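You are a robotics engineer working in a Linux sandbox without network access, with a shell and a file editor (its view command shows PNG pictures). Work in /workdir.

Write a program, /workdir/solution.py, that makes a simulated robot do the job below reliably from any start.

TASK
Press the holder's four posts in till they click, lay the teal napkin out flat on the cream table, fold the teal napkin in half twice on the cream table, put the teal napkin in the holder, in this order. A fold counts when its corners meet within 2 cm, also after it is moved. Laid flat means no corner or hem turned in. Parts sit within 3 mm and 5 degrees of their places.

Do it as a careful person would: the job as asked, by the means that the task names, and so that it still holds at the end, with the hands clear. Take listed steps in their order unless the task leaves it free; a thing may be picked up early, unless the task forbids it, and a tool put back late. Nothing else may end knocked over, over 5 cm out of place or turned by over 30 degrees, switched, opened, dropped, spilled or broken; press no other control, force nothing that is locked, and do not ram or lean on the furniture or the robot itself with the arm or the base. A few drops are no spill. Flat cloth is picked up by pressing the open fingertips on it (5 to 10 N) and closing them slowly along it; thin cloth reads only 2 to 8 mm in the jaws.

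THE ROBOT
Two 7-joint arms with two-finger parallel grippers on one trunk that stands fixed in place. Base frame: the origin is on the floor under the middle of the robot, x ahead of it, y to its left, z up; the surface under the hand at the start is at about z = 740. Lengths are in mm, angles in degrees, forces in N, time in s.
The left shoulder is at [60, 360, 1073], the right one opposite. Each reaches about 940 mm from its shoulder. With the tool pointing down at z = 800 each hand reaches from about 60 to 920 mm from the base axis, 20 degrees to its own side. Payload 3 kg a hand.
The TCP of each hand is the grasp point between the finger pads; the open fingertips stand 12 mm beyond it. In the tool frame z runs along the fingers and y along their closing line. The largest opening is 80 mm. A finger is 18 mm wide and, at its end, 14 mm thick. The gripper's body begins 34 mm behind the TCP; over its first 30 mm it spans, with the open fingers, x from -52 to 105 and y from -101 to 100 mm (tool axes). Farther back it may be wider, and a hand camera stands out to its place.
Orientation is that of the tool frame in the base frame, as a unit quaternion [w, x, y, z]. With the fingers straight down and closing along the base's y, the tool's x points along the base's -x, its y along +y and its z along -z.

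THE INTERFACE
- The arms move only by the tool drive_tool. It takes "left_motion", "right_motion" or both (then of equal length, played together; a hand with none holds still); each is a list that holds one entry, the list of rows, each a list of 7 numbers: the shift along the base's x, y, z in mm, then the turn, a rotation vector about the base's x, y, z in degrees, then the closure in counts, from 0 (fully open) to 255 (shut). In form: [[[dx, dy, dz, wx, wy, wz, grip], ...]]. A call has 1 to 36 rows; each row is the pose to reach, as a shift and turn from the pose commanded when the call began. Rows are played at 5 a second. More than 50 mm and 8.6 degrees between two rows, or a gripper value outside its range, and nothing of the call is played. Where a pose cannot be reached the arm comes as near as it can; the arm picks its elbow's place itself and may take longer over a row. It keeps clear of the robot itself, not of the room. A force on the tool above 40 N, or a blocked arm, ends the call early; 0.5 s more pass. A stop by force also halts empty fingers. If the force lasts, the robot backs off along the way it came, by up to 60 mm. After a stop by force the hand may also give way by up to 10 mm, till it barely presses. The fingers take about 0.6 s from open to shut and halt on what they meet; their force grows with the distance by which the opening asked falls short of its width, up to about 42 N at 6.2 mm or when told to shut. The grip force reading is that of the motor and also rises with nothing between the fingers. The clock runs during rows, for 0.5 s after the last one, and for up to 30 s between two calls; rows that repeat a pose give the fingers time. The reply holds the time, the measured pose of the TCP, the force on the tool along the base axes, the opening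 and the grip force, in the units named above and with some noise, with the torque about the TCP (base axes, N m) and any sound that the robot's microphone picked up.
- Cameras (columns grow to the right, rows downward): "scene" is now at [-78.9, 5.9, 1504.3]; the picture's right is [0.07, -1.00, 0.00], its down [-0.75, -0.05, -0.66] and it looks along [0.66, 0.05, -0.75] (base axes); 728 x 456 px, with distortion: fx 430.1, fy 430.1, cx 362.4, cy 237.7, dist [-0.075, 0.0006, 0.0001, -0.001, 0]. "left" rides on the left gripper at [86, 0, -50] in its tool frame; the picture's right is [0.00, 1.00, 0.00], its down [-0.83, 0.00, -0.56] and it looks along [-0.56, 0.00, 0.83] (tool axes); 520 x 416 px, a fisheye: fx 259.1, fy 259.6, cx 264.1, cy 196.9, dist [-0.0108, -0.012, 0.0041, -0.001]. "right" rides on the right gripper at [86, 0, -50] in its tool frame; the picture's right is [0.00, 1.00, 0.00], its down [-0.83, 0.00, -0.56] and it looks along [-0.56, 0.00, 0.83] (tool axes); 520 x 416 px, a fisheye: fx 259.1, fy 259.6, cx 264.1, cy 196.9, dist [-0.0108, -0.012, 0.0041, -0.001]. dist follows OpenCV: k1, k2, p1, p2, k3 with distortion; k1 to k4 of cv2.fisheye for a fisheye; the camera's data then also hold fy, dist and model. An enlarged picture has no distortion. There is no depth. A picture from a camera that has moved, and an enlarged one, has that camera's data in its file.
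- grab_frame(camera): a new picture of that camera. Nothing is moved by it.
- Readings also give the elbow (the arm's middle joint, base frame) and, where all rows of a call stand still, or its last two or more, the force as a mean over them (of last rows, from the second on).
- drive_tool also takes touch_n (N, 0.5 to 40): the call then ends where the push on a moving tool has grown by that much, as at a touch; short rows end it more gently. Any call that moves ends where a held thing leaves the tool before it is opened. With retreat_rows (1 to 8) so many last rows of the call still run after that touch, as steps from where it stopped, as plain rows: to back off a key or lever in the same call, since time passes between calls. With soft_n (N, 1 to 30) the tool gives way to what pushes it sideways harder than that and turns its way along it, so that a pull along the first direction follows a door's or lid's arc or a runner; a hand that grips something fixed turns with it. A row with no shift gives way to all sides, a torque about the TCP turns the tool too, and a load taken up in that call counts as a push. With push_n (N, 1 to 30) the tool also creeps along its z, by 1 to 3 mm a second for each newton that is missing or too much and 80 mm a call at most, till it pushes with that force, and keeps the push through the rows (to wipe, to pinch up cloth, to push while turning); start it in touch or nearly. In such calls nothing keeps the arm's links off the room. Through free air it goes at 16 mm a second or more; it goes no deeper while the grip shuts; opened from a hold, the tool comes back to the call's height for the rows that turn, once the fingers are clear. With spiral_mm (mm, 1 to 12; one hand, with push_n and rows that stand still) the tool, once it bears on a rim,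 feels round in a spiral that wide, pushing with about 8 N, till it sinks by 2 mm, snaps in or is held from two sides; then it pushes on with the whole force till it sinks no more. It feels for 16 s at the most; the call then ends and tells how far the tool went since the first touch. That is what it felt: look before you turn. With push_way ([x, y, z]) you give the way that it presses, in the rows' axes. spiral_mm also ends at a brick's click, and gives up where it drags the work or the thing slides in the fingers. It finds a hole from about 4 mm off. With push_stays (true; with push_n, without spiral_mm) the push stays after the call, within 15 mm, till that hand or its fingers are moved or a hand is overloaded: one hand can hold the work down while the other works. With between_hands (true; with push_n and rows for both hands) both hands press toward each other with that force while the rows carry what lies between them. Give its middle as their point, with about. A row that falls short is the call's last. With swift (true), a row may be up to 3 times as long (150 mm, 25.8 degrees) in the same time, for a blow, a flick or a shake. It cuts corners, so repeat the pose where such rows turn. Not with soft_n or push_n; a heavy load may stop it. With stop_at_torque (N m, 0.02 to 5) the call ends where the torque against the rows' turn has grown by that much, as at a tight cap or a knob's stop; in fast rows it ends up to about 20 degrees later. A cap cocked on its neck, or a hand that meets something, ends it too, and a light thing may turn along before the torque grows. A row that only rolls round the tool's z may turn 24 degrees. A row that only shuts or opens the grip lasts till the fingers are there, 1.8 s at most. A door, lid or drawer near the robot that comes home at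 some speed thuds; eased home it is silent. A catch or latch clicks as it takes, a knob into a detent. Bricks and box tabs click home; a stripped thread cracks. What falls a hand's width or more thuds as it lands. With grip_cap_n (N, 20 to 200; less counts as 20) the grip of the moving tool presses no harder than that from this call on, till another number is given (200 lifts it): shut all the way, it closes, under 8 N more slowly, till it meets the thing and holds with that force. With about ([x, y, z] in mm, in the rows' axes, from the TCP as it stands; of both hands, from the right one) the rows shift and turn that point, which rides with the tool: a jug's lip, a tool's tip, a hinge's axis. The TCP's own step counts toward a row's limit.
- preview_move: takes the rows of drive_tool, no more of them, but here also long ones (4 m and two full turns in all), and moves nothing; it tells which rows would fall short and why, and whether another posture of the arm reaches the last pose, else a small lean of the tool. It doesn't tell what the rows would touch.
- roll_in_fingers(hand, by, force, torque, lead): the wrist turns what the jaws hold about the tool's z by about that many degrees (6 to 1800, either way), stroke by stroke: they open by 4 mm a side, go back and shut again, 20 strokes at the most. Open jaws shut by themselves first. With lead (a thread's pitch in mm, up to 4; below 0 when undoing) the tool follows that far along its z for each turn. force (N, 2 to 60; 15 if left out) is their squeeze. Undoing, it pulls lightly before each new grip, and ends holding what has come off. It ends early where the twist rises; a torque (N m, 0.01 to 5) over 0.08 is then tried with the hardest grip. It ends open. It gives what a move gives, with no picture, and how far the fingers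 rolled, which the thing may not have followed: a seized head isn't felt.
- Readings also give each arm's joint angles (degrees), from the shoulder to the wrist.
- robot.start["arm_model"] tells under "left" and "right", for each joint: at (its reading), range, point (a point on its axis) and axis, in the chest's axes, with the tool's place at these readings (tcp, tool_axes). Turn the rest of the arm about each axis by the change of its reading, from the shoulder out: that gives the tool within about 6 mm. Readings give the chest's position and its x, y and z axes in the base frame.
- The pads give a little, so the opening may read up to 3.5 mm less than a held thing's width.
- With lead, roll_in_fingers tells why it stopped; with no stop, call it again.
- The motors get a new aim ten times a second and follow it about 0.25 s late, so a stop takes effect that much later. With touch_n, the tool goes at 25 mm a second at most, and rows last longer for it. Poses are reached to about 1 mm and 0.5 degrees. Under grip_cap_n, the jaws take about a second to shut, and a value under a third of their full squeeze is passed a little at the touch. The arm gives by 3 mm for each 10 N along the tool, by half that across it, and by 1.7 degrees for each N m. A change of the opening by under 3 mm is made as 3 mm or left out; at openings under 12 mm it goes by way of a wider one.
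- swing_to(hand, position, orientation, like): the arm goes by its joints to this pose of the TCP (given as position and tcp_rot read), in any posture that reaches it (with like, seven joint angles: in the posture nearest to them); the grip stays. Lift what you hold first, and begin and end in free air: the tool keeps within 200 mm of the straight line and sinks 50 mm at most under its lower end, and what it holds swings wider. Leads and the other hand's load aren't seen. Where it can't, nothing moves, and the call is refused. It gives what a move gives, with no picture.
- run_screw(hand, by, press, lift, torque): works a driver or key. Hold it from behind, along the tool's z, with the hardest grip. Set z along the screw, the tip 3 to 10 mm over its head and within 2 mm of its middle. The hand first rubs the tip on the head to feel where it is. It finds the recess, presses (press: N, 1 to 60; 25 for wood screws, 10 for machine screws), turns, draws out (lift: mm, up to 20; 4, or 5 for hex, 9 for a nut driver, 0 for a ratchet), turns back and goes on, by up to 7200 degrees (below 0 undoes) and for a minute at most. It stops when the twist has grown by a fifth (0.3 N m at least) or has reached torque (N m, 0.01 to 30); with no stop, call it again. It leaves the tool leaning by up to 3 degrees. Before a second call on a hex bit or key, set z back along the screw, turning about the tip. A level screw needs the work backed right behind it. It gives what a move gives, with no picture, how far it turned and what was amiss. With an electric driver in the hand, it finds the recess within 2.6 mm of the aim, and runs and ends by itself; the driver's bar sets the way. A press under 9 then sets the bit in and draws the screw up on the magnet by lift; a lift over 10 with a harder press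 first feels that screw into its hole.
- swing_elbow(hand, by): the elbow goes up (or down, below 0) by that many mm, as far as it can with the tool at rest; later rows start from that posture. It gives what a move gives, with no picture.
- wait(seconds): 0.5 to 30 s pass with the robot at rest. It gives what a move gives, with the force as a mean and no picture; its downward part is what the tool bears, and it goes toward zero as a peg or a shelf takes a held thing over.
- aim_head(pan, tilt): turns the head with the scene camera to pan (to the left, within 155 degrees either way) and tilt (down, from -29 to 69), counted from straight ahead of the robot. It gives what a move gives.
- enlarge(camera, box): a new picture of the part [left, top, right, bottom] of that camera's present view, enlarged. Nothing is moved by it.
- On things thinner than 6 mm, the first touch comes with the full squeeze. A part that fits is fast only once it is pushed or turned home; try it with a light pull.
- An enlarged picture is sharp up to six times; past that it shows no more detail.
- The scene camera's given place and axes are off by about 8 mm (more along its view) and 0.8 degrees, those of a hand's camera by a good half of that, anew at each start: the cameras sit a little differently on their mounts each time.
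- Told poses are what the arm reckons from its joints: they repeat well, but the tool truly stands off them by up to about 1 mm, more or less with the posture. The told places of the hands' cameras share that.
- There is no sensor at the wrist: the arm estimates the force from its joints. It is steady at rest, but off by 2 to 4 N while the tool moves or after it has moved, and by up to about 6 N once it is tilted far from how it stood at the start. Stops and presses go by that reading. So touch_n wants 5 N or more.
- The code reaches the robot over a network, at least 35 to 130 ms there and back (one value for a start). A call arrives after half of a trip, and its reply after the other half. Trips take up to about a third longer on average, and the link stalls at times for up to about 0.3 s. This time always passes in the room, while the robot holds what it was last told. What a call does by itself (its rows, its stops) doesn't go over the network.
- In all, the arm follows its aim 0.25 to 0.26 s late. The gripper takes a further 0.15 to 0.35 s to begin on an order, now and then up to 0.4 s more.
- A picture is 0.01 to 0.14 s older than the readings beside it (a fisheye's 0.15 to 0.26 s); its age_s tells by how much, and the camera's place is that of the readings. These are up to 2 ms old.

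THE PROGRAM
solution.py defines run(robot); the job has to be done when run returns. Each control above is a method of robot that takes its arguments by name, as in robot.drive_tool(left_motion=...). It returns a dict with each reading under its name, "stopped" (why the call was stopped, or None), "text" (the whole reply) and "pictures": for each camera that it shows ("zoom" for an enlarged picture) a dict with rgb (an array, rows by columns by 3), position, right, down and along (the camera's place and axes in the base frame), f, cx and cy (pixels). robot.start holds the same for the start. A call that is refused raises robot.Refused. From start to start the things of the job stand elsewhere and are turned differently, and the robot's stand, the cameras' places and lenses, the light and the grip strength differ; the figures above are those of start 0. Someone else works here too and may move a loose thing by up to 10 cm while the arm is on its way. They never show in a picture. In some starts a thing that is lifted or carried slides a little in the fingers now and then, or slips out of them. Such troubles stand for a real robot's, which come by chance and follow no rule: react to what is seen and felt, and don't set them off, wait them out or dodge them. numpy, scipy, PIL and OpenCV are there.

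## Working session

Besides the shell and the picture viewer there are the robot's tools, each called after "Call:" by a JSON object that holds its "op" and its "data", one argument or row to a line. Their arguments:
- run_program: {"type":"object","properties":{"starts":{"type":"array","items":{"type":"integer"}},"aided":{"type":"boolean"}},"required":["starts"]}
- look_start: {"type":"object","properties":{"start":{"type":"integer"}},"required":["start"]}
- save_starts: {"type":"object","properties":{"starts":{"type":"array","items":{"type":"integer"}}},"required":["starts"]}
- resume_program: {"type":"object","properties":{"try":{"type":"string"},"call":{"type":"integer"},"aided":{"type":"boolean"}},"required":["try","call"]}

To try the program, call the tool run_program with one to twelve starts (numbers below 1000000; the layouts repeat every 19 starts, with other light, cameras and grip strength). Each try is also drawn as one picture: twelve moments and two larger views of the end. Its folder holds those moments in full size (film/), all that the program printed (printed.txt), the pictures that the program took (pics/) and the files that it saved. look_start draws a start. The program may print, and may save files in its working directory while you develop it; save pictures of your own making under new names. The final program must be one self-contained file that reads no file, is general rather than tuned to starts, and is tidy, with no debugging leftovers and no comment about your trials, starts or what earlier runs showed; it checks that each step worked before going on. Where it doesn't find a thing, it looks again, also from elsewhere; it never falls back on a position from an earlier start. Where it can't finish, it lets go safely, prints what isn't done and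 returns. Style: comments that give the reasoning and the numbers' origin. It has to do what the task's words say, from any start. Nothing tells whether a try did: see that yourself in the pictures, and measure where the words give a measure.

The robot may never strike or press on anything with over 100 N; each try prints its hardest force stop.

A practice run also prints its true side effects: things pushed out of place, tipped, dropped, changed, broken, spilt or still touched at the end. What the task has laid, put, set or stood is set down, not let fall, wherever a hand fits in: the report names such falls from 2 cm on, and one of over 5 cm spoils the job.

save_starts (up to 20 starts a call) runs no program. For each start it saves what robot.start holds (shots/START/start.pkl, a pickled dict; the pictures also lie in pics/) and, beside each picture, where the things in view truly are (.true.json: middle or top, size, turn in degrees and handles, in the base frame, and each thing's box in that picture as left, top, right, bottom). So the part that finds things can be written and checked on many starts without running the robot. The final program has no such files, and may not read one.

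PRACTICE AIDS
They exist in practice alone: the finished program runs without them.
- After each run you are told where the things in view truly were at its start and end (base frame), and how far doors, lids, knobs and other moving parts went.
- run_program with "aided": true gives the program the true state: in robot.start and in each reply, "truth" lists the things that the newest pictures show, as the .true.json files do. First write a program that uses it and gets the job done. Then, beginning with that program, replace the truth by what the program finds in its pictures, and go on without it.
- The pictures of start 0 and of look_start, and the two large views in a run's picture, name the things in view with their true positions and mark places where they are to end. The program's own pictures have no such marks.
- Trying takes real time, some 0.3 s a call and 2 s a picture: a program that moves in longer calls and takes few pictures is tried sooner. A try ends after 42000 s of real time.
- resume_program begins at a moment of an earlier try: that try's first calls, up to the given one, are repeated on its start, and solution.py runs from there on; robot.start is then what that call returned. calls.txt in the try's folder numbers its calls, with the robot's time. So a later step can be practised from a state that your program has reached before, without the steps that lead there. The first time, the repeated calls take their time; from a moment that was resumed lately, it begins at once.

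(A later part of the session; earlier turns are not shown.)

View /workdir/v/a.png

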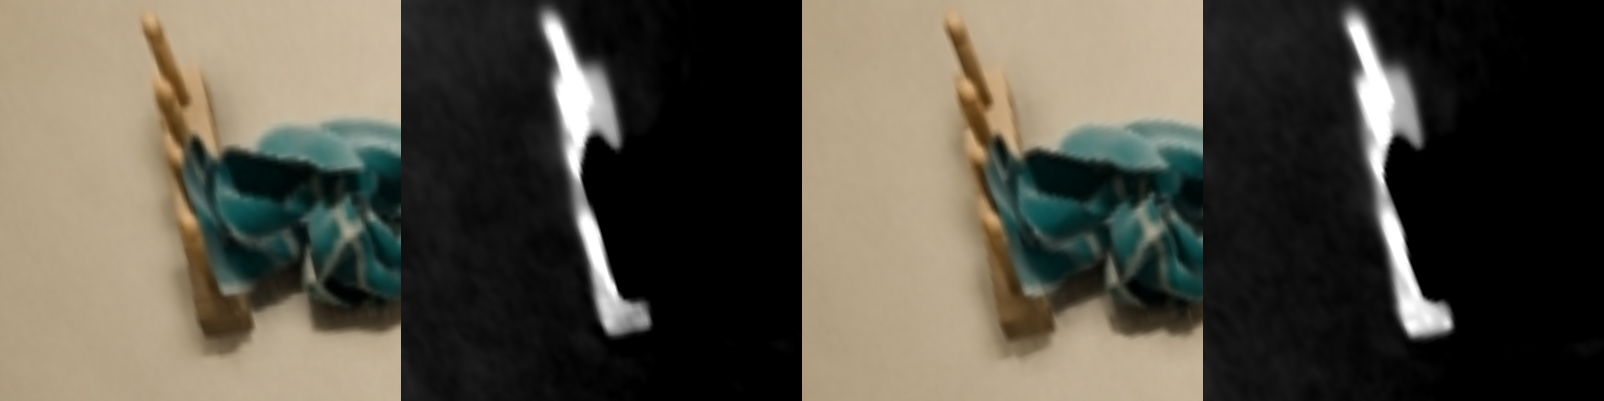

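```bash
cd /workdir; grep -n "heap_aside\|sight_block\|refind_block\|def " src/d_posts.py; sed -n '/def uncover/,/^    def [a-t]/p' src/d_posts.py; sed -n '/def heap_aside/,$p' src/f_cloth.py; sed -n '/    def run/,$p' src/d_posts.py
```

```text
16:    def __init__(self, room):
28:    def pose_over(self, hand, place, z, tilt=0.0, spare=0.0):
32:    def lift(self, hand):
36:    def crosswise(self, hand, pose):
40:    def regrip_crosswise(self, hand, pose):
48:    def sight_hole(self, hand, pose):
53:    def doubt_seats(self):
57:    def take_from_block(self):
62:        if not (self.room.sight_block() or self.uncover() and self.room.sight_block()):
90:    def take_upright(self, place, foot_z, hole):
104:    def lying_grips(self, post, level, offsets, turns, tilts, jaws):
119:    def grip_lying(self, hand, pose, jaws, width):
137:    def free_lying(self, post, level):
163:    def take_lying(self, post, level):
197:    def views_of_table(self):
210:    def examine(self, view, bar):
241:    def seek(self):
261:    def uncover(self, places=None, margin=0.0):
270:        Hands(self.room).heap_aside(outline, [] if places is None else places)
272:        self.room.refind_block()
275:    def take_loose(self, hole):
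283:        room.refind_block()
296:    def push_down(self, hand, force):
305:    def peck(self, hand, pose):
322:    def bear(self, hand, pose):
336:    def stand(self, hand):
346:    def aim(self, hand, pose):
362:    def set_in(self, hand, pose):
374:    def clicked(self):
378:    def press_home(self, hand):
401:    def insert(self, hand, hole):
423:    def reached_by(self, hand, hole, tilt=0.0):
427:    def draw_near(self, empty):
440:    def next_hole(self):
454:    def run(self):
    def uncover(self, places=None, margin=0.0):
        """Takes the napkin away if it lies at any of those places, or wherever it lies; once for each post."""
        if self.uncovered:
            return False
        self.room.park()
        outline = Outline(self.room.look_from(HEAD_AIMS[0]), self.room.cream["scene"], self.room.table, TABLE_Z + 10)
        if not outline.found or places is not None and max(map(outline.depth, places)) < -margin:
            return False
        self.uncovered = True
        Hands(self.room).heap_aside(outline, [] if places is None else places)
        self.rig.wait(4)    # a post may be rolling off it
        self.room.refind_block()
        return True

    def take_loose(self, hole):
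    def heap_aside(self, outline, avoid):
        """Lifts the napkin by a pinch near its middle, but off the places to avoid, and heaps it on open table."""
        spot = self.room.open_spot(130.0)

        def route(hold):
            return [hold.poses(place, TOUCH_Z + z) for place, z in
                    ((hold.middle, 150), (hold.middle, 350), (spot - [50, 0], 350), (spot, 150), (spot + [40, 0], 25))]

        places = [place for place in Chart(outline.middle, 120.0, 20.0).grid(0)[..., :2].reshape(-1, 2)
                  if outline.depth(place) > 20 and all(dist(place, other) > 45 for other in avoid)]
        for place, hand in itertools.product(sorted(places, key=lambda place: dist(place, outline.middle)), HANDS):
            pinches = {hand: Pinch(place, 0, 56.0, free=True)}
            poses = self.plan(pinches, route)
            if poses:
                if self.hover(pinches, poses) and self.pinch(poses):
                    self.carry(route(Hold(self.poses())), 120)
                return self.let_go()

    def glide_way(self, stops):
        """The list of {hand: pose} as the middle between the hands goes through those (x, y, angle); or None."""
        stops, ways = np.vstack([np.linspace(a, b, 4) for a, b in zip(stops, stops[1:])]), []
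        for hand in HANDS:
            options = ([tilted(at(placed((0, SIDE[hand] * GLIDE_GAP / 2), stop), TABLE_Z + dip(tilt)), stop[2], tilt) for stop in stops]
                       for tilt in (0, -8, 8, -16, 16, -24, -30))
            options = (way for way in options
                       if all(self.room.clear(hand, pose, GLIDE_JAWS) and wrist_bend(hand, pose) > 22 for pose in way))
            ways.append(max(options, default=[], key=lambda way: min(
                STEADY_REACH, *(dist(wrist_of(hand, pose)[:2], SHOULDER[hand][:2]) for pose in way))))
        return [dict(zip(HANDS, poses)) for poses in zip(*ways)] or None

    def glide(self, way):
        """From just above, presses the open fingers on the lying cloth and slides it along that way; this leaves no crease."""
        self.rig.go({hand: pose.moved(40 * UP) for hand, pose in way[0].items()}, speed=150)
        self.descend({hand: pose.moved(10 * UP) for hand, pose in way[0].items()})
        for _ in range(4):      # a judder ends the call; it goes on from the next stop
            self.press(GLIDE_PUSH, HANDS)
            self.rig.follow({hand: [poses[hand].at_height(pose.p[2]) for poses in way[1:]] for hand, pose in self.poses().items()},
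                            speed=55, rest=2, push_n=GLIDE_PUSH, push_way=STRAIGHT_DOWN)
            way = way[np.argmin([dist(poses["left"].p, self.rig.pose("left").p) for poses in way]):]
            if len(way) == 1:
                break
        log("  glide", *self.poses().values(), [round(dist(self.rig.pose(h).p, way[-1][h].p)) for h in HANDS], *(self.rig.force(h) for h in HANDS))  # DEV
        self.shift(40 * UP, speed=100)

    def stroke(self, place, out):
        """(hand, pose to look from, poses of a brush outward over a corner); or None.

        The camera stands over the cloth, since from outside a flap that stands up would look like the point.
        """
        strokes = []
        for hand, tilt, turn in itertools.product(HANDS, (0, 12, -15, 22, -28), range(-180, 181, 15)):
            yaw = bearing(hand, place) + turn
            cost = abs(tilt) + 0.05 * abs(turn) - 10 * SIDE[hand] * out[1] - 60 * min(heading(yaw) @ out, 0.3)
            strokes.append((cost, hand, yaw, tilt))
        for _, hand, yaw, tilt in sorted(strokes):
            way = [tilted(at(place + step * out, TABLE_Z + dip(tilt) + gap), yaw, tilt) for step, gap in BRUSH]
            lookout = tilted(at(place - 70 * out + (50 - 2.8 * tilt) * heading(yaw), TRAVEL_Z), yaw, tilt)
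            if (all(self.room.clear(hand, pose, 0.0) for pose in (way[0], way[-1], lookout))
                    and all(reaches(hand, pose.at_height(TRAVEL_Z + 55)) for pose in (way[0], lookout))):
                return hand, lookout, way
        return None

    def lookout(self, place, out):
        """(hand, pose) from which a camera looks straight down on a corner, so no layer hides another by its height; or None."""
        pose = Pose(at(place - 75 * out, self.room.level_at(place) + 160), angle_of(-out))
        hands = [hand for hand in HANDS if self.room.clear(hand, pose, 0.0)]
        return hands and (max(hands, key=lambda hand: wrist_bend(hand, pose)), pose)

    def nudge(self, hand, corner, out, shift):
        """Presses the shut fingers on the top layer's corner and draws it by that shift; it slides on the layer under it."""
        p = at(corner - NUDGE_INSET * out, self.room.level_at(corner) + TIP)
        poses = (Pose(p, angle_of(-out) + turn) for turn in sorted(range(-85, 90, 5), key=abs))
        pose = next((pose for pose in poses if all(self.room.clear(hand, pose.moved(at(t * shift, 0)), 0.0) for t in (0, 1))), None)
        if pose:
            self.rig.go({hand: pose.at_height(TRAVEL_Z)})
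            self.descend({hand: pose.moved(12 * UP)}, 0.0)
            self.press(4.0, [hand])
            self.shift(at(shift, 0), [hand], speed=15, rest=6, push_n=4.0, push_way=STRAIGHT_DOWN)
            log("  nudge", hand, pose, shift, self.rig.pose(hand).p - pose.p, self.rig.force(hand), round(wrist_bend(hand, pose)))  # DEV
            self.shift(25 * UP, [hand], speed=80)

    def brush(self, hand, way):
        """Makes that stroke with shut fingers, and rests on the corner, since a crease gives slowly."""
        self.descend({hand: way[0]}, 0.0)
        self.rig.follow({hand: way[1:]}, speed=25, rest=8, touch_n=12)
        self.shift(25 * UP, [hand], speed=80)
    def run(self):
        for _ in range(28):     # a post takes one round, two if it changes hands, more if it slips
            hole = self.next_hole()
            hand = self.take_loose(hole) if self.loose else self.take_from_block()
            if hand is None:
                continue
            self.loose = not (self.reached_by(hand, hole, self.rig.pose(hand).tilt) and self.insert(hand, hole))
            if len(self.room.seated) == 4:
                self.room.in_block = []
                return
            if self.loose and self.room.holds_post(hand):
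                self.stand(hand)
            if not self.loose and hand == "right":
                self.room.park([hand])
        raise Trouble("a post was lost or would not go in")
```

```bash
cd /workdir; sed -n 50,103p src/d_posts.py; sed -n 1,330p src/f_cloth.py
```

```text
        self.room.travel(hand, pose.at_height(HOLDER_Z + POST_HOLD + SIGHT), rest=2)
        return find_hole(self.room.look(hand), pose.p[:2], 14.0)

    def doubt_seats(self):
        """Has the seats that were thought to be empty tried once more."""
        self.room.in_block += [k for k in range(4) if k not in self.room.in_block]

    def take_from_block(self):
        """Takes the farthest post with the left hand, which may tilt for those close to its shoulder."""
        if not self.room.in_block:      # one has been knocked out of it
            self.loose = True
            return None
        if not (self.room.sight_block() or self.uncover() and self.room.sight_block()):
            raise Trouble("the posts' block could not be made out")
        places = placed(SEATS, self.room.block)
        seat = max(self.room.in_block, key=lambda k: dist(places[k], SHOULDER["left"][:2]))
        # Within 55 degrees of crosswise, the fingers pass between the neighbours.
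        pose = self.room.pose_at("left", at(places[seat], POST_FOOT_Z + POST_HOLD), wrap(self.room.block[2], 180),
                                 range(-55, 56, 5), (0, -10, -20, -30))
        if pose is None:
            raise Trouble("a post in the block is out of reach")
        self.room.in_block.remove(seat)
        if not self.room.grip_post("left", pose, POST_FOOT_Z):
            if self.uncover(placed(SEATS, self.room.block), 40.0):
                self.doubt_seats()
            return None
        self.room.in_block = [k for k in self.room.in_block if k != seat]
        # The seat is a hole at the holder's height, and this is where the hand stands with the post in it.
        # Measuring that takes out both the camera's error and the post's place in the jaws.
        pose = self.rig.pose("left")
        self.rig.go({"left": pose.moved(22 * UP)}, speed=50)
        hole = self.sight_hole("left", pose)
        self.offset = None if hole is None else placed(pose.p[:2] - hole, (0, 0, -pose.yaw))
        log("  seat offset", self.offset)  # DEV
        if not self.room.holds_post("left") and find_upright_post(
                self.room.look("left"), self.room.cream["left"], pose.p, POST_FOOT_Z, 4.0)[1] > POST_SEEN:
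            self.room.in_block.append(seat)     # it has slid back into its seat
            return None
        return "left"

    def take_upright(self, place, foot_z, hole):
        """Takes a post that stands free, if it can with a hand that reaches the hole."""
        for hand in sorted(HANDS, key=lambda h: not self.reached_by(h, hole)):
            pose = self.room.pose_at(hand, at(place, foot_z + POST_HOLD + 1), tilts=(0, 15, -20))
            if pose is not None:
                self.room.park([OTHER[hand]])
                if not self.room.grip_post(hand, pose, foot_z):
                    return None
                if foot_z == self.room.level_at(place):
                    self.regrip_crosswise(hand, self.rig.pose(hand))
                self.lift(hand)
                return hand
        return None

# ---- Handling cloth ----

PINCH_JAWS = 44.0           # narrower jaws raise no ridge in a cloth this stiff
PINCH_PUSH = 7.0            # the task gives 5 to 10 N
HEM_INSET, HEM_FOOT = 4.0, 11.0     # a hem is held so far in from it, with so much beyond the outer finger
TWO_LAYERS, FULL_JAWS = 2.05, 14.0   # a pinch of one layer reads 1.7 to 2 in the jaws, a ridge of several up to 12
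ARM_GAP = 185.0             # arms that come closer dodge each other, the left elbow toward the wall
TOUCH_Z = TABLE_Z + TIP     # the TCP with the fingertips on the table
OVER_POSTS = 835.0          # the TCP with the fingertips 10 mm over a post
# A brush, as (way out from a corner's tip, fingertips over the table): high enough to turn a
# standing flap of 16 mm over by its tip, and then down on that flap.
BRUSH = ((-40, 6), (-12, 9), (12, 9), (12, 1))
NUDGE_INSET = 21.0          # so far from its tip a corner has room for the shut fingers
LOOSE_JAWS = 18.0           # a standing crease then only leans on one finger
STEADY_REACH = 355.0        # with its wrist closer to the shoulder, an arm judders as it pushes
GLIDE_GAP, GLIDE_JAWS, GLIDE_PUSH = 240.0, 60.0, 5.0    # four fingertips in a row then span most of the napkin


class Pinch:
    """Where open jaws come down on the cloth, and the angle across which they close; if `free`, others will do.

    The hand shifts by `sweep` as they close; at half the jaws' width one finger stands still and the other rakes.
    A pinch that has to be exact names the `corner` (place, way inward, way along) by which it is set.
    Of its `tilts`, those near `tilt` are the best. The wrist should keep its `bend`: nearly straight,
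    the arm misjudges its push.
    """

    def __init__(self, place, angle, jaws=PINCH_JAWS, sweep=(0.0, 0.0), free=False, corner=None,
                 tilts=(0, 6, -6, 12, -15, 22, -28), tilt=0, push=PINCH_PUSH, bend=24.0):
        self.place, self.angle, self.jaws, self.free, self.tilt = np.array(place), angle, jaws, free, tilt
        self.sweep, self.corner, self.tilts, self.push, self.bend = np.array(sweep), corner, tilts, push, bend


def hem_pinch(corner, inward, along):
    """Rakes a single corner along its hem, so that no more than a short foot is left beyond the fingers."""
    return Pinch(corner + HEM_INSET * inward + (PINCH_JAWS / 2 + HEM_FOOT) * along, angle_of(inward),
                 sweep=PINCH_JAWS / 2 * along, corner=(corner, inward, along))


def crease_pinches(rim, ahead):
    """Both hands' pinches on the line across the strip from that place on its hems; they lean apart to stand so close.

    Both layers buckle: the right fingers press on the first crease, and the left ones with their outer edges on the
    lower half's bare margin. From wider jaws the ridge comes flat-topped and falls over to one side.
    """
    return {hand: Pinch(rim - depth * left_of(ahead), angle_of(ahead) + 90, 47.0, tilts=tilts, tilt=tilts[0], push=9.0, bend=15.0)
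            for hand, depth, tilts in (("left", 8, (18, 15, 11)), ("right", 167, (9, 12, 6, 2)))}


def arm_gap(poses):
    """The least distance between the middles of two arms, from above the hands to the elbows."""
    def line(hand, pose):
        wrist, z = wrist_of(hand, pose), pose.rot[:, 2]
        joints = np.array([pose.p - 150 * z, pose.p - WRIST_BACK * z, wrist, elbow_of(hand, wrist)])
        return np.linspace(joints[:-1], joints[1:], 12).reshape(-1, 3)

    return spatial.distance.cdist(*itertools.starmap(line, poses.items())).min() if len(poses) == 2 else np.inf


class Hold:
    """The hands that hold the cloth, moving as one body. Its angle is square to the line between them;
    a single hand turns and leans with its arm."""

    def __init__(self, poses):
        places = [poses[hand].p[:2] for hand in HANDS if hand in poses]
        self.middle, self.gap = np.mean(places, 0), dist(places[0], places[-1])
        self.angle = wrap(angle_of(places[0] - places[-1]) - 90) if self.gap else bearing(*poses, self.middle)
        self.yaws = {hand: pose.yaw - self.angle for hand, pose in poses.items()}
        # Hands that stand close keep their lean along that line, which holds their wrists apart.
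        self.splays = {hand: pose.lean @ heading(self.angle + 90) if 0 < self.gap < 220 else 0.0 for hand, pose in poses.items()}

    def poses(self, middle, z, angle=0.0, prefer=0.0):
        """The hands' poses there, leaning along that angle as nearly as preferred as their reach allows; or None."""
        angle = angle if self.gap else bearing(*self.yaws, middle)
        ahead = heading(angle)
        places = {hand: middle + SIDE[hand] * self.gap / 2 * left_of(ahead) for hand in self.yaws}
        # Where a wrist runs out of turn, it twists the cloth a little.
        yaws = {hand: np.clip(np.clip(yaw + angle, *(bearing(hand, places[hand]) + 0.99 * np.array(ROLL_RANGE[hand]))),
                              yaw + angle - 20, yaw + angle + 20) for hand, yaw in self.yaws.items()}
        # The right hand may lean back some more, to keep its wrist off the left forearm.
        for lean, duck in itertools.product((0, 8, -8, 16, -16, 24, -24, 32, -32, 40, -40, 48, 56),
                                            (0, 8, 16, 24) if self.gap and angle < -20 else (0,)):
            poses = {hand: Pose(at(places[hand], z), yaws[hand],
                                (prefer + lean - duck * (hand == "right")) * ahead + self.splays[hand] * left_of(ahead))
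                     for hand in places}
            if all(reaches(hand, pose) for hand, pose in poses.items()) and arm_gap(poses) >= ARM_GAP:
                return poses
        return None

    def lift_way(self, middle, z, angle=0.0):
        """Up by 200 mm at the most, and on in an even turn to that place."""
        low = min(z, TOUCH_Z + 200)
        return [self.poses(self.middle + t * (middle - self.middle), low + t * (z - low),
                           self.angle + t * (angle - self.angle)) for t in np.linspace(0, 1, 5)]


def shifted(poses, shifts):
    """The hands' poses, each shifted level. Hands that stand close keep their gap, or the arms would dodge each other."""
    hold = Hold(poses)
    if 0 < hold.gap < 175:
        line = left_of(heading(hold.angle))
        mean = np.mean([shift @ line for shift in shifts.values()])
        shifts = {hand: shift + (mean - shift @ line) * line for hand, shift in shifts.items()}
    return {hand: pose.moved(at(shifts[hand], 0)) for hand, pose in poses.items()}


class Hands:
    """Pinches, carries and lets go of the napkin."""

    def __init__(self, room):
        self.room, self.rig = room, room.rig
        self.pinches = {}
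        self.raked = {}     # to which side of its heading each hand has raked: 1, -1, or 0 for a plain pinch

    # -- planning --

    @staticmethod
    def apart(poses):
        """Whether the hands' bodies keep 8 mm between them, and the arms as much as the robot wants."""
        if arm_gap(poses) < ARM_GAP:
            return False
        body = np.vstack([np.reshape(np.meshgrid(*map(np.linspace, low, high, (4, 9, 3))), (3, -1)).T
                          for low, high in HAND_BOXES])
        return all(np.linalg.norm(own - np.clip(own, low, high), axis=1).min() > 8
                   for own in ((one.p + body @ one.rot.T - other.p) @ other.rot
                               for one, other in itertools.permutations(poses.values(), 2))
                   for low, high in HAND_BOXES)

    def passable(self, way):
        """Whether shut hands may stand at each of a list of {hand: pose}."""
        return all(way) and all(all(self.room.clear(hand, pose, 0.0) for hand, pose in poses.items()) and self.apart(poses)
                                for poses in way)

    def stances(self, hand, pinch):
        """(cost, pose) of the best ways in which a hand can make that pinch."""
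        out = []
        for turn in np.arange(-360, 361, 22.5 if pinch.free else 180):
            yaw = wrap(pinch.angle, 180) + turn
            poses = (tilted(at(pinch.place, self.room.level_at(pinch.place) + dip(tilt)), yaw, tilt) for tilt in pinch.tilts)
            poses = (pose for pose in poses if self.room.clear(hand, pose, pinch.jaws)
                     and wrist_bend(hand, pose) > pinch.bend * (1.0 if pinch.free else 0.75))
            out += [(0.3 * abs(wrap(turn, 90)) + abs(pose.tilt - pinch.tilt) ** 1.1 + 0.1 * abs(yaw - bearing(hand, pinch.place))
                     + 20 * (wrist_bend(hand, pose) < pinch.bend), pose)
                    for pose in itertools.islice(poses, 1 if pinch.free else None)]
        return sorted(out, key=lambda option: option[0])[:7 if pinch.free else None]

    def approach(self, poses):
        """The way to over those poses; the wrists do their turning while the hands are still far apart."""
        def between(hand, along, turned):
            start, end = self.rig.pose(hand), poses[hand].at_height(TRAVEL_Z + 30)
            turn = start.blend(end, turned)
            return Pose(start.blend(end, along).p, turn.yaw, turn.lean)

        return [{hand: between(hand, *shares) for hand in poses} for shares in ((0.3, 0.5), (0.6, 1), (1, 1))]

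    def plan(self, pinches, route):
        """The best poses for {hand: pinch} from which `route` finds the hold a clear way; or None."""
        options = itertools.product(*(self.stances(hand, pinch) for hand, pinch in pinches.items()))
        previews = 0
        for option in sorted(options, key=lambda option: sum(cost for cost, _ in option)):
            poses = {hand: pose for hand, (_, pose) in zip(pinches, option)}
            way = self.apart(poses) and route(Hold(poses))
            if way and self.passable(way):
                if self.rig.can_follow(self.approach(poses) + [poses] + way):
                    return poses
                previews += 1
                if previews == 3:
                    break
        return None

    # -- moving --

    def holds(self, hand):
        return EMPTY_JAWS < self.rig.width(hand) < FULL_JAWS

    def poses(self, hands=None):
        return {hand: self.rig.pose(hand) for hand in hands or self.pinches}

    def shift(self, by, hands=None, **options):
        return self.rig.go({hand: pose.moved(by) for hand, pose in self.poses(hands).items()}, **options)

    def untwist(self):
        """Rows twist the left arm bit by bit, which would send its elbow to the wall; False if it stays twisted."""
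        if "left" in self.pinches and self.rig.now["left_joint angles"][2] < -8:
            self.room.untwist(9.0)
        return abs(self.rig.now["left_joint angles"][2]) < 70

    def hover(self, pinches, poses):
        """Takes the open hands to over their poses; False if they didn't get there."""
        self.pinches = dict(pinches)
        jaws = max(pinch.jaws for pinch in pinches.values())
        way = self.approach(poses)
        self.rig.follow({h: [stop[h] for stop in way] + [pose.at_height(TRAVEL_Z)] for h, pose in poses.items()},
                        speed=225, opening=jaws, rest=1)
        self.untwist()
        return all(dist(self.rig.pose(h).p, pose.at_height(TRAVEL_Z).p) < 8 for h, pose in poses.items())

    def descend(self, poses, jaws=None):
        """Comes down to those poses; from a post's height on by touch, since things may have been moved."""
        self.rig.go({h: pose.at_height(max(min(self.rig.pose(h).p[2], OVER_POSTS), pose.p[2] + 20)) for h, pose in poses.items()},
                    speed=150, opening=jaws)
        self.rig.go(poses, speed=40, touch_n=12)

    def press(self, force, hands):
        """Lets the hands creep down till they push with that force."""
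        for _ in range(5):
            self.rig.play({h: [(self.rig.pose(h), self.rig.opening[h])] * 5 for h in hands}, push_n=force, push_way=STRAIGHT_DOWN)
            if min(self.rig.force(hand)[2] for hand in hands) > 0.7 * force:
                break

    def work_jaws(self, opening, shifts, push=0.0):
        """Takes the jaws evenly to an opening while each hand of {hand: shift} shifts level, with that push if any.

        A fingertip that moves on the bare table may judder, which reads as a push and ends the call; then it goes on.
        """
        starts, done = {hand: self.rig.opening[hand] for hand in shifts}, dict.fromkeys(shifts, 0.0)

        def row(hand, pose, t):
            return pose.moved(at((t - done[hand]) * shifts[hand], 0)), starts[hand] + t * (opening - starts[hand])

        for _ in range(5):
            rows = max(2, math.ceil(10 * (1 - min(done.values()))))
            steps = {h: [row(h, pose, t) for t in [*np.linspace(done[h], 1, rows + 1)[1:], 1, 1]]
                     for h, pose in self.poses(shifts).items()}
            if not self.rig.play(steps, **(dict(push_n=push, push_way=STRAIGHT_DOWN) if push else {}))["stopped"]:
                break
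            for hand in shifts:
                done[hand] = np.clip((self.rig.width(hand) - starts[hand]) / (opening - starts[hand]), 0, 1)
                self.rig.opening[hand] = self.rig.width(hand) if self.rig.width(hand) > 12 else opening
            if push:
                self.press(push, shifts)

    def pinch(self, poses, jaws=None):
        """From above, presses the fingers on the cloth, closes them and lifts a little; True if all hold."""
        pinches = {hand: self.pinches[hand] for hand in poses}
        self.raked.update({h: round(unit(pinches[h].sweep) @ heading(pose.yaw + 90)) for h, pose in poses.items()})
        self.descend({h: pose.moved(10 * UP) for h, pose in poses.items()}, jaws)
        l0 = [self.rig.pose(h).lean for h in poses]  # DEV
        push = max(pinch.push for pinch in pinches.values())
        self.press(min(push, PINCH_PUSH), poses)
        off = [np.r_[self.rig.pose(h).p[2] - poses[h].p[2], self.rig.pose(h).lean - l] for h, l in zip(poses, l0)]; f = [self.rig.force(h)[2] for h in poses] + [self.rig.now["left_joint angles"][k] for k in (2, 5)]  # DEV
        if push > PINCH_PUSH:   # in two stages, since the hand creeps the faster the more is missing
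            self.press(push, poses)
        self.work_jaws(0.0, {h: pinch.sweep for h, pinch in pinches.items()}, push)
        self.rig.go({h: Pose(self.rig.pose(h).p + 20 * UP, pose.yaw, pose.lean) for h, pose in poses.items()}, speed=60)
        log("  pinch", *poses.values(), "off", *off, "F", np.array(f), "w", [self.rig.width(h) for h in poses], "t", self.rig.now["time_s"])  # DEV
        return all(map(self.holds, poses))

    def unpinch(self, poses):
        """Undoes a pinch made at those poses: opening under a push draws the ridge flat again."""
        self.descend({h: pose.moved(at(self.pinches[h].sweep, 10)) for h, pose in poses.items()})
        self.press(GLIDE_PUSH, poses)
        self.work_jaws(max(pinch.jaws for pinch in self.pinches.values()) + 16, {h: -self.pinches[h].sweep for h in poses}, GLIDE_PUSH)
        self.rise()

    def carry(self, way, speed, rest=1):
        """Takes the hands through a list of {hand: pose}; True if they get to its end and still hold.

        A call also ends early where a part of the cloth slips or an elbow has to dodge, so it goes on from there.
        """
        way = list(filter(None, way))
        for _ in range(4 if way else 0):
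            way = [self.poses()] + way
            reply = self.rig.follow({h: [poses[h] for poses in way[1:]] for h in self.pinches}, speed, rest=rest)
            now = self.poses()
            if all(dist(now[h].p, way[-1][h].p) < 8 for h in now) or not all(map(self.holds, now)):
                if not all(map(self.holds, now)): log("  lost", now, [self.rig.width(h) for h in now])  # DEV
                return all(map(self.holds, now))
            log("  short", now, [l for l in reply["text"].splitlines() if "out of reach" in l])  # DEV
            leg = np.argmin([sum(dist(a[h].p, now[h].p) + dist(now[h].p, b[h].p) - dist(a[h].p, b[h].p) for h in now)
                             for a, b in zip(way, way[1:])])
            if "blocked" in str(reply["stopped"]) or max(np.linalg.norm(self.rig.force(hand)) for hand in now) > 25:
                self.rig.go({h: pose.blend(way[leg][h], 40 / max(dist(pose.p, way[leg][h].p), 40)) for h, pose in now.items()})
                self.room.mind_elbow("left")
                break
            way = way[leg + 1:]
        return False

    def fling(self, way):
        """Comes to rest at the first of a list of {hand: pose} and goes through the others in one row each."""
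        if not (all(way) and self.carry(way[:1], 150, rest=6)):
            return False
        rows = {hand: [pose] for hand, pose in self.poses().items()}
        for (hand, poses), (last, stop) in itertools.product(rows.items(), zip(way, way[1:])):
            turn = math.hypot(stop[hand].yaw - poses[-1].yaw, dist(stop[hand].lean, poses[-1].lean))
            turned = poses[-1].blend(stop[hand], 22 / max(turn, 22))       # a swift row may turn by 25 degrees
            poses.append(Pose(poses[-1].p + stop[hand].p - last[hand].p, turned.yaw, turned.lean))
        t = self.rig.now["time_s"]  # DEV
        self.rig.play({h: [(pose, self.rig.opening[h]) for pose in poses[1:]] for h, poses in rows.items()}, swift=True)
        log("  fling", round(self.rig.now["time_s"] - t, 1), Hold(way[0]).middle, [round(dist(self.rig.pose(h).p, way[-1][h].p)) for h in rows])  # DEV
        return all(map(self.holds, rows))

    def draw_taut(self, most, ease):
        """Parts the hands slowly till the cloth pulls, and eases off, or till they are `most` apart."""
        hold = Hold(self.poses())

        def part(by, **options):
            way = at(left_of(heading(hold.angle)) * by / 2, 0)
            return self.rig.go({h: pose.moved(SIDE[h] * way) for h, pose in self.poses().items()}, **options)

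        if len(self.pinches) == 2 and hold.gap < most and part(most - hold.gap, speed=14, touch_n=6)["stopped"]:
            f = [self.rig.force(h)[1] for h in HANDS]  # DEV
            part(-ease, speed=40)
            log("  taut", round(hold.gap), round(Hold(self.poses()).gap), np.array(f), np.array([self.rig.force(h)[1] for h in HANDS]))  # DEV

    def set_down(self):
        """Where a carry has ended early, one hand keeps the cloth and takes it down to the middle of the lane."""
        high = [h for h, pose in self.poses().items() if self.holds(h) and pose.p[2] > self.room.level_at(pose.p) + TIP + 40]
        if high:
            hand = max(high, key=HANDS.index)
            log("  set down", self.poses())  # DEV
            if self.pinches.pop(OTHER[hand], None):
                self.rig.set_jaws([OTHER[hand]], PINCH_JAWS)
                self.room.park([OTHER[hand]])
            spot = np.array([self.room.table[0] - 20, self.room.lane])
            goal = self.room.pose_at(hand, at(within_reach(hand, spot, 730.0), OVER_POSTS))
            self.room.travel(hand, goal, TOUCH_Z + 250, speed=150)
            self.descend({hand: goal.at_height(self.room.level_at(goal.p) + TIP + 14)})

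    def rise(self):
        self.shift(40 * UP, speed=70)
        self.rig.go({h: pose.at_height(max(pose.p[2], TRAVEL_Z + 55)) for h, pose in self.poses().items()})

    def let_go(self, way=-1):
        """Opens the jaws and rises. After a rake the finger that stood still does so again; with `way` 1, the other."""
        self.set_down()
        jaws = min(FULL_OPEN, 14 + max(pinch.jaws for pinch in self.pinches.values()))
        self.work_jaws(jaws, {h: way * self.raked[h] * jaws / 2 * heading(pose.yaw + 90) for h, pose in self.poses().items()})
        self.rise()
```

```bash
cd /workdir; ls shots | wc -l; ls shots/1000 shots/1000/pics; cat > /tmp/b1.py <<'E'
import sys; sys.path.insert(0,'/tmp')
from off import *
from dev import *
def fb(view,cream,table,holder,w):
    chart = m.Chart(table, np.array([360.0, 510.0]), 2.5)
    grid = chart.grid(m.BLOCK_Z - 6)
    free = chart.mask(m.placed(m.rectangle(m.TABLE_SIZE[0] - 8, m.TABLE_SIZE[1] - 8), table)) & m.seen(view, grid)
    free &= ~chart.mask(m.placed(m.rectangle(m.HOLDER_SIDE + 24, m.HOLDER_SIDE + 24), holder))
    score = view.sample(grid, (m.beech_map(view, cream)+w*(m.tints(view,cream)[...,0]<-0.15)).astype(np.float32)) * free
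    return m.best_rectangle(chart, score, m.BLOCK_SIZE, np.arange(-90.0, 90.0, 3.0), 14.0)
def one(path,true):
    v=m.View(pic(path))
    cream=m.cream_of(v,m.placed(m.rectangle(450,750),(675,75,0)))
    t=m.find_table(v,cream); h=None if t is None else m.find_holder(v,cream,t)
    if h is None: print(path,'none'); return
    print(path[-40:],*[(lambda r:(round(m.dist(r[0][:2],true[:2])),round(m.wrap(r[0][2]-true[2],90)),round(r[1],2)))(fb(v,cream,t,h,w)) for w in (0,0.25,0.5)])
for f in ['004','006','008']: one(f'/workdir/runs/161_start127/pics/{f}_scene.png',(674,335,-79))
for r in sorted(glob.glob('/workdir/runs/1[56]?_start*'))[-40:]:
    if os.path.exists(r+'/state.pkl') and os.path.exists(r+'/pics/004_scene.png'):
        one(r+'/pics/004_scene.png',pickle.load(open(r+'/state.pkl','rb'))['block'])
E
time python3 /tmp/b1.py
```

```text
59
shots/1000:
pics
start.pkl

shots/1000/pics:
000_left.json
000_left.png
000_left.true.json
000_right.json
000_right.png
000_right.true.json
000_scene.json
000_scene.png
000_scene.true.json
dir/runs/161_start127/pics/004_scene.png (54, -2, 0.35) (54, -2, 0.35) (2, 1, 0.36)
dir/runs/161_start127/pics/006_scene.png (53, -2, 0.35) (6, 1, 0.36) (6, 1, 0.38)
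dir/runs/161_start127/pics/008_scene.png (54, -2, 0.34) (54, -2, 0.34) (5, 1, 0.36)
dir/runs/157_start100/pics/004_scene.png (27, 1, 0.77) (27, 1, 0.77) (27, 1, 0.77)
dir/runs/157_start101/pics/004_scene.png (13, 2, 0.51) (13, 2, 0.51) (13, 2, 0.51)
dir/runs/157_start103/pics/004_scene.png (2, -2, 0.52) (2, -2, 0.52) (2, -2, 0.52)
dir/runs/157_start106/pics/004_scene.png (25, 0, 0.43) (25, 0, 0.43) (25, 0, 0.43)
dir/runs/157_start107/pics/004_scene.png (15, -1, 0.43) (15, -1, 0.43) (15, -1, 0.43)
kdir/runs/157_start99/pics/004_scene.png (12, 4, 0.56) (12, 4, 0.55) (12, 4, 0.54)
dir/runs/158_start108/pics/004_scene.png (87, -1, 0.36) (89, 5, 0.34) (89, 5, 0.34)
dir/runs/158_start110/pics/004_scene.png (15, 1, 0.57) (15, 1, 0.54) (12, -5, 0.52)
dir/runs/158_start111/pics/004_scene.png (18, 2, 0.6) (18, 2, 0.58) (18, 2, 0.55)
dir/runs/158_start112/pics/004_scene.png (22, 0, 0.61) (22, 0, 0.6) (22, 0, 0.6)
dir/runs/158_start113/pics/004_scene.png (26, 1, 0.59) (26, 1, 0.59) (26, 1, 0.59)
dir/runs/158_start115/pics/004_scene.png (8, 1, 0.48) (8, 1, 0.48) (8, 1, 0.48)
dir/runs/161_start124/pics/004_scene.png (21, 4, 0.61) (18, 4, 0.6) (18, 4, 0.59)
dir/runs/161_start125/pics/004_scene.png (13, 0, 0.45) (13, 0, 0.45) (13, 0, 0.45)
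dir/runs/161_start128/pics/004_scene.png (10, -1, 0.57) (10, -1, 0.57) (10, -1, 0.57)
dir/runs/161_start129/pics/004_scene.png (12, 2, 0.51) (9, 2, 0.5) (9, 2, 0.48)
dir/runs/161_start130/pics/004_scene.png (10, 1, 0.53) (10, 1, 0.51) (10, 1, 0.48)
dir/runs/161_start131/pics/004_scene.png (11, 0, 0.69) (11, 0, 0.68) (11, 0, 0.68)
dir/runs/161_start132/pics/004_scene.png (6, 0, 0.57) (6, 0, 0.57) (6, 0, 0.57)
dir/runs/161_start133/pics/004_scene.png (11, -1, 0.52) (11, -1, 0.52) (11, -1, 0.52)
dir/runs/161_start134/pics/004_scene.png (13, 0, 0.54) (13, 0, 0.54) (13, 0, 0.54)
real	0m32.549s
user	0m32.029s
sys	0m0.683s
```

```bash
cd /workdir; grep -n "uncovered" src/d_posts.py; sed -n 436,454p src/d_posts.py; sed -n 330,362p src/f_cloth.py; sed -n 238,292p src/g_napkin.py; cat /tmp/ed.py
```

```text
23:        self.uncovered = False              # whether the napkin has been moved away for the present post
263:        if self.uncovered:
269:        self.uncovered = True
417:                self.fumbles, self.uncovered = 0, False
        best = np.argmin(1000 * beyond + np.linalg.norm(places - room.holder[:2], axis=1))
        if best:
            room.slide_holder(np.r_[places[best], room.holder[2]], 25, 45)

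    def next_hole(self):
        """The farthest empty hole within reach. Only the left hand reaches the block, so it saves a change of hands."""
        room = self.room
        for hands in (HANDS[:1], HANDS, HANDS, HANDS):
            empty = sorted(set(range(4)) - room.seated, key=lambda k: -dist(placed(HOLES[k], room.holder), SHOULDER["left"][:2]))
            for hand, hole in itertools.product(hands, empty):
                if self.reached_by(hand, hole):
                    return hole
            if len(hands) == 2:     # 620 mm from the shoulder, every hole lies within the 765 that a hand reaches upright
                room.slide_holder(np.r_[within_reach("right", room.holder, 620.0), room.holder[2]], 20, 20)
            elif room.seated and not self.loose:
                self.draw_near(empty)
        raise Trouble("a hole of the holder is out of reach")

    def run(self):

    def loosen(self):
        """Draws the rear fingers back from a laid fold's crease."""
        self.shift(at(-LOOSE_JAWS / 3 * heading(Hold(self.poses()).angle), 0), opening=LOOSE_JAWS, rest=8)

    def tighten(self):
        """Takes that crease again; True if both hands hold."""
        self.shift(at(LOOSE_JAWS / 3 * heading(Hold(self.poses()).angle), 0), opening=0.0, rest=5)
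        return all(map(self.holds, HANDS))

    def iron_out(self):
        """From 30 mm up, lays a hem down and draws its corners out under the outer fingers.

        The hands come down inward, so the feet beyond the fingers trail and cannot tuck under.
        They pause where the pinched ridge is just drawn flat, since a crease gives slowly.
        """
        line, inward, flat, clear = left_of(heading(Hold(self.poses()).angle)), 14.0, PINCH_JAWS - 6, PINCH_JAWS + HEM_FOOT + 2
        self.rig.follow({h: [pose.at_height(TOUCH_Z + 18), pose.moved(at(-SIDE[h] * inward * line, 0)).at_height(TOUCH_Z + 4)]
                         for h, pose in self.poses().items()}, speed=40)
        self.press(4.0, HANDS)
        probe(self, "down")  # DEV
        self.work_jaws(flat, {h: SIDE[h] * (inward + flat / 2) * line for h in HANDS}, 4.0)
        self.press(4.0, HANDS)
        self.work_jaws(clear, {h: SIDE[h] * (clear - flat) / 2 * line for h in HANDS}, 4.0)
        self.rise()

    def heap_aside(self, outline, avoid):
        """Lifts the napkin by a pinch near its middle, but off the places to avoid, and heaps it on open table."""
        spot = self.room.open_spot(130.0)

        def route(hold):
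            return [hold.poses(place, TOUCH_Z + z) for place, z in
                    ((hold.middle, 150), (hold.middle, 350), (spot - [50, 0], 350), (spot, 150), (spot + [40, 0], 25))]

    def tip_pinch(self, tip):
        """A corner buckles best along a hem. A blunt tip may be a corner that is turned in; the pinch keeps behind that."""
        depth = 38 if tip.true else np.interp(tip.opening, (100, 115), (38, 48))
        return Pinch(tip.place - depth * tip.out, angle_of(tip.out) + 45, free=True)

    def moves(self, outline):
        """(worth, grip, pinches, way along x) of the ways to take the napkin up and lay it down more open.

        An edge is drawn the way it faces, so the cloth doesn't turn over in the fingers.
        """
        moves = [(self.tip_worth(tip) - dist(tip.place, SHOULDER[hand][:2]) / 300, "tip", {hand: self.tip_pinch(tip)}, -1)
                 for tip in outline.tips for hand in HANDS]
        for left, right in itertools.permutations(outline.tips, 2):
            span, angle = dist(left.place, right.place), wrap(angle_of(left.place - right.place) - 90)
            pinches = {"left": self.tip_pinch(left), "right": self.tip_pinch(right)}
            # The arms need more room when one hand is behind the other, and most with the right one ahead.
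            if (not -60 < angle < 100 or dist(*(pinch.place for pinch in pinches.values()))
                    < np.interp(angle, (-60, -30, 35, 60), (260, 165, 165, 210))):
                continue
            worth = self.pair_worth(outline, left, right) - abs(angle) / 50
            way = 1 if ((left.place + right.place) / 2 - outline.middle) @ heading(angle) > 0 else -1
            whole = outline.wholeness(left.place, right.place) if 315 < span < 390 else 0.0
            moves.append((worth + 4 * whole, "tips", pinches, way))
            if whole > 0.5 and all(tip.opening < 122 for tip in (left, right)):
                rakes = {hand: hem_pinch(tip.place, -way * heading(angle), -SIDE[hand] * heading(angle + 90))
                         for hand, tip in zip(HANDS, (left, right))}
                moves.append((worth + 3 + 8 * whole, "hem", rakes, way))

        def rank(move):     # a pinch that has left the cloth where it was is not worth making again and again
            repeats = sum(hand in move[2] and dist(place, move[2][hand].place) < 12 for hand, place in self.tried[-12:])
            return repeats - move[0] - 0.6 * self.chance.random()

        return sorted(moves, key=rank)

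    def spread(self, outline, grip, pinches, way):
        """Takes the napkin up by those pinches, draws it taut and lays it down; False if no way is found."""
        hands, lane, high = self.hands, self.room.lane, TOUCH_Z + LAYS[grip][1] + 35
        # A single tip is drawn aslant, so that it and the corner that trails each come to lie on one hand's side.
        ahead, middle = heading(130) if grip == "tip" else way * heading(0), np.array([600.0, lane])

        def end(hold):
            if way < 0:
                return np.array([self.hem_x + 20 * (grip != "hem"), lane + 160 * (grip == "tip")])
            reach = SHOULDER["right"][0] + math.sqrt(LOW_REACH ** 2 - (lane - hold.gap / 2 - SHOULDER["right"][1]) ** 2)
            return np.array([min(reach, max(815, self.near + 400), self.far - 125), lane])

        def lift(hold):
            return hold.lift_way(middle, high)

        def lay(hold, gap=0.0):
            hold.gap = hold.gap and max(hold.gap, gap)
            return [hold.poses(middle, high)] + self.lay_way(hold, end(hold), ahead, grip)

        poses = hands.plan(pinches, lambda hold: lift(hold) + lay(hold, STRETCHES[-1] if grip == "tips" else 295))
class F:
    def __init__(s,p): s.p='/workdir/src/'+p; s.s=open(s.p).read()
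    def rep(s,a,b):
        assert s.s.count(a)==1,(s.s.count(a),a); s.s=s.s.replace(a,b); return s
    def between(s,a,b,new):
        i=s.s.index(a); j=s.s.index(b,i) if b else len(s.s); s.s=s.s[:i]+new+s.s[j:]; return s
    def save(s): open(s.p,'w').write(s.s)
```

```bash
cd /workdir; mkdir -p bak/c23; cp src/[a-h]_*.py src/zdev.py bak/c23/; cd src; PYTHONPATH=/tmp python3 - <<'E'
from ed import F
F('b_vision.py').rep('''def find_block(view, cream, table, holder):
''','''def find_block(view, cream, table, holder, least=0.25):
    """The block's rough pose, or None. In full view it scores 0.4 to 0.8; where the napkin lies, it may or may not be."""
''').rep('''    score = view.sample(grid, beech_map(view, cream)) * free
''','''    score = view.sample(grid, beech_map(view, cream) + np.float32(0.5) * (tints(view, cream)[..., 0] < -0.15)) * free
''').rep("return pose if share > 0.35 else None","return pose if share > least else None").save()
F('c_room.py').rep("find_block(view, cream, self.table, self.holder) if rough","find_block(view, cream, self.table, self.holder, 0.35) if rough").save()
F('d_posts.py').rep("self.uncovered = False              # whether the napkin has been moved away for the present post","self.uncovered = 0                  # how often the napkin has been moved away for the present post"
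).rep("self.fumbles, self.uncovered = 0, False","self.fumbles = self.uncovered = 0").rep("        if self.uncovered:\n","        if self.uncovered == 2:\n").rep("self.uncovered = True","self.uncovered += 1"
).rep("wherever it lies; once for each post.","wherever it lies; up to twice for each post."
).rep('''        if not (self.room.sight_block() or self.uncover() and self.room.sight_block()):
            raise Trouble("the posts' block could not be made out")
''','''        while not self.room.sight_block():
            if not self.uncover():
                raise Trouble("the posts' block could not be made out")
''').save()
F('h_main.py').rep('''    n = Napkin(room); o = n.see("end", HOLDER_Z + 6); gaps(room.rig, "end", heading(0)); log(" end", n.is_loaded(o), room.holder, room.home)  # DEV''','''    gaps(room.rig, "end", heading(0)); log(" end", room.holder, room.home, room.rig.now["time_s"])  # DEV''').save()
E
cd ..; cat > /tmp/b2.py <<'E'
import sys; sys.path.insert(0,'/tmp')
from off import *
from dev import *
out=[]
for r in sorted(glob.glob('/workdir/runs/1[3-6]?_start*'))[-90:]:
    if os.path.exists(r+'/pics/004_scene.png'):
        v=m.View(pic(r+'/pics/004_scene.png'))
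        cream=m.cream_of(v,m.placed(m.rectangle(450,750),(675,75,0)))
        t=m.find_table(v,cream); h=None if t is None else m.find_holder(v,cream,t)
        if h is None: continue
        b=m.find_block(v,cream,t,h); o=m.Outline(v,cream,t,750)
        out.append((round(max(map(o.depth,m.placed(m.SEATS,b)))),r[-12:]))
print(sorted(out)[::-1])
E
time python3 /tmp/b2.py
```

```text
[(3, '161_start127'), (-3, '158_start108'), (-11, '/153_start86'), (-14, '161_start124'), (-22, '/153_start92'), (-24, '158_start110'), (-24, '/153_start91'), (-25, '161_start130'), (-25, '158_start111'), (-30, '161_start129'), (-30, '/151_start80'), (-32, '/157_start99'), (-35, '157_start107'), (-42, '161_start131'), (-44, '158_start112'), (-44, '/153_start93'), (-44, '/151_start74'), (-46, '161_start125'), (-47, '157_start106'), (-57, '157_start101'), (-58, '/151_start82'), (-84, '161_start134'), (-85, '158_start115'), (-98, '/153_start84'), (-101, '157_start103'), (-103, '/151_start76'), (-110, '161_start133'), (-113, '/151_start75'), (-114, '161_start132'), (-115, '158_start113'), (-115, '/153_start94'), (-115, '/153_start90'), (-118, '161_start128'), (-183, '157_start100'), (-577, '/153_start89')]
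real	0m29.169s
user	0m28.577s
sys	0m0.784s
```

```bash
cd /workdir/src; PYTHONPATH=/tmp python3 - <<'E'
from ed import F
F('d_posts.py').rep('''        for _ in range(28):     # a post''','''        self.uncover(placed(SEATS, self.room.block), POST_RADIUS)
        for _ in range(28):     # a post''').save()
E
cd ..; cat > /tmp/mk.py <<'E'
import sys; sys.path.insert(0,'/tmp')
from ld import load
import glob,pickle,os
out=[]
for r in sorted(glob.glob('/workdir/runs/161_*')):
    if not os.path.exists(r+'/seen.pkl'): continue
    D=pickle.load(open(r+'/seen.pkl','rb'))
    for i,d in enumerate(D):
        if d['tag'] in('match','table_corner'): d['name']=r[-3:]+':%d'%i; out.append(d)
pickle.dump(out,open('/tmp/match.pkl','wb')); print(len(out),[(d['name'],d['tag'][0],d['level']) for d in out])
E
python3 /tmp/mk.py; cat > /tmp/mv.py <<'E'
import sys; sys.path.insert(0,'/tmp')
from off import *
from dev import *
D=pickle.load(open('/tmp/match.pkl','rb'))
def prep(d):
    p=dict(d['picture']); p['rgb']=cv2.imdecode(p['rgb'],1); return m.View(p,d['mount'])
def frame(d):
    a=m.angle_of(d['out']); return m.heading(a+135),m.heading(a-135)
def truth(d):
    C=np.array(d['truth']['own_corners']); u,w=frame(d)
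    near=[k for k in range(4) if m.dist(C[k,:2],d['place'])<80]; top=[k for k in d['ids'] if k in near]; rest=[k for k in near if k not in d['ids']]
    return [(k,(C[k,:2]-d['place'])@u,(C[k,:2]-d['place'])@w,C[k,2]-d['level']) for k in top+rest],len(top)
def show(d,lo=-20,hi=80,s=4):
    v=prep(d); u,w=frame(d); t=np.arange(lo,hi,1/s)
    g=d['place']+t[:,None,None]*u+t[:,None]*w; g=np.dstack([g,np.full(g.shape[:2],d['level']+3)])
    im=v.sample(g).copy(); T,n=truth(d)
    for j,(k,a,b,z) in enumerate(T):
        c=(255,0,0) if j==0 else (255,255,0) if j<n else (0,0,255)
        cv2.circle(im,(int((b-lo)*s),int((a-lo)*s)),3,c,-1); cv2.putText(im,'%d z%d'%(k,z),(int((b-lo)*s)+4,int((a-lo)*s)-3),0,0.4,c,1)
    P=np.array([t[1:] for t in T]); mx=max(m.dist(a,b) for a in P for b in P)
    cv2.putText(im,d['name']+' %d'%mx,(3,im.shape[0]-6),0,0.6,(0,0,0),2)
    return im
if __name__=='__main__':
    S=[d for d in D if d['tag']==sys.argv[1] and (d['level']>745)==(sys.argv[2]=='h')][int(sys.argv[3]):int(sys.argv[4])]
    sheet([show(d) for d in S],5)
E
python3 /tmp/mv.py match t 0 20
```

```text
70 [('124:61', 'm', 740.0), ('124:62', 'm', 740.0), ('124:74', 't', 740.0), ('124:82', 'm', 758.0), ('125:62', 'm', 740.0), ('125:63', 'm', 740.0), ('125:64', 'm', 740.0), ('125:65', 'm', 740.0), ('125:66', 'm', 740.0), ('125:67', 'm', 740.0), ('125:109', 'm', 740.0), ('125:110', 'm', 740.0), ('125:111', 'm', 740.0), ('125:112', 'm', 740.0), ('125:113', 'm', 740.0), ('125:114', 'm', 740.0), ('126:43', 'm', 740.0), ('126:44', 'm', 740.0), ('126:56', 't', 740.0), ('126:64', 'm', 758.0), ('128:32', 'm', 740.0), ('128:33', 'm', 740.0), ('128:34', 'm', 740.0), ('128:35', 'm', 740.0), ('128:47', 't', 740.0), ('128:55', 'm', 758.0), ('128:100', 'm', 740.0), ('128:101', 'm', 740.0), ('128:102',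 'm', 740.0), ('128:103', 'm', 740.0), ('128:104', 'm', 740.0), ('128:105', 'm', 740.0), ('129:38', 'm', 740.0), ('129:39', 'm', 740.0), ('129:40', 'm', 740.0), ('129:41', 'm', 740.0), ('129:53', 't', 740.0), ('129:61', 'm', 758.0), ('131:58', 'm', 740.0), ('131:59', 'm', 740.0), ('131:60', 'm', 740.0), ('131:61', 'm', 740.0), ('131:62', 'm', 740.0), ('131:63', 'm', 740.0), ('132:74', 'm', 740.0), ('132:75', 'm', 740.0), ('132:87', 't', 740.0), ('132:95', 'm', 758.0), ('133:41', 'm', 740.0), ('133:42', 'm', 740.0), ('133:43', 'm', 740.0), ('133:44', 'm', 740.0), ('133:45', 'm', 740.0), ('133:46', 'm', 740.0), ('133:105', 'm', 740.0), ('133:106', 'm', 740.0), ('133:118', 't', 740.0), ('133:126', 'm', 758.0), ('133:127', 'm', 758.0), ('133:128', 'm', 758.0), ('134:31', 'm', 740.0), ('134:32', 'm', 740.0), ('134:44', 't', 740.0), ('134:52', 'm', 758.0), ('134:117', 'm', 740.0), ('134:118', 'm', 740.0), ('134:119', 'm', 740.0), ('134:120', 'm', 740.0), ('135:84', 'm', 740.0), ('135:85', 'm', 740.0)]
```

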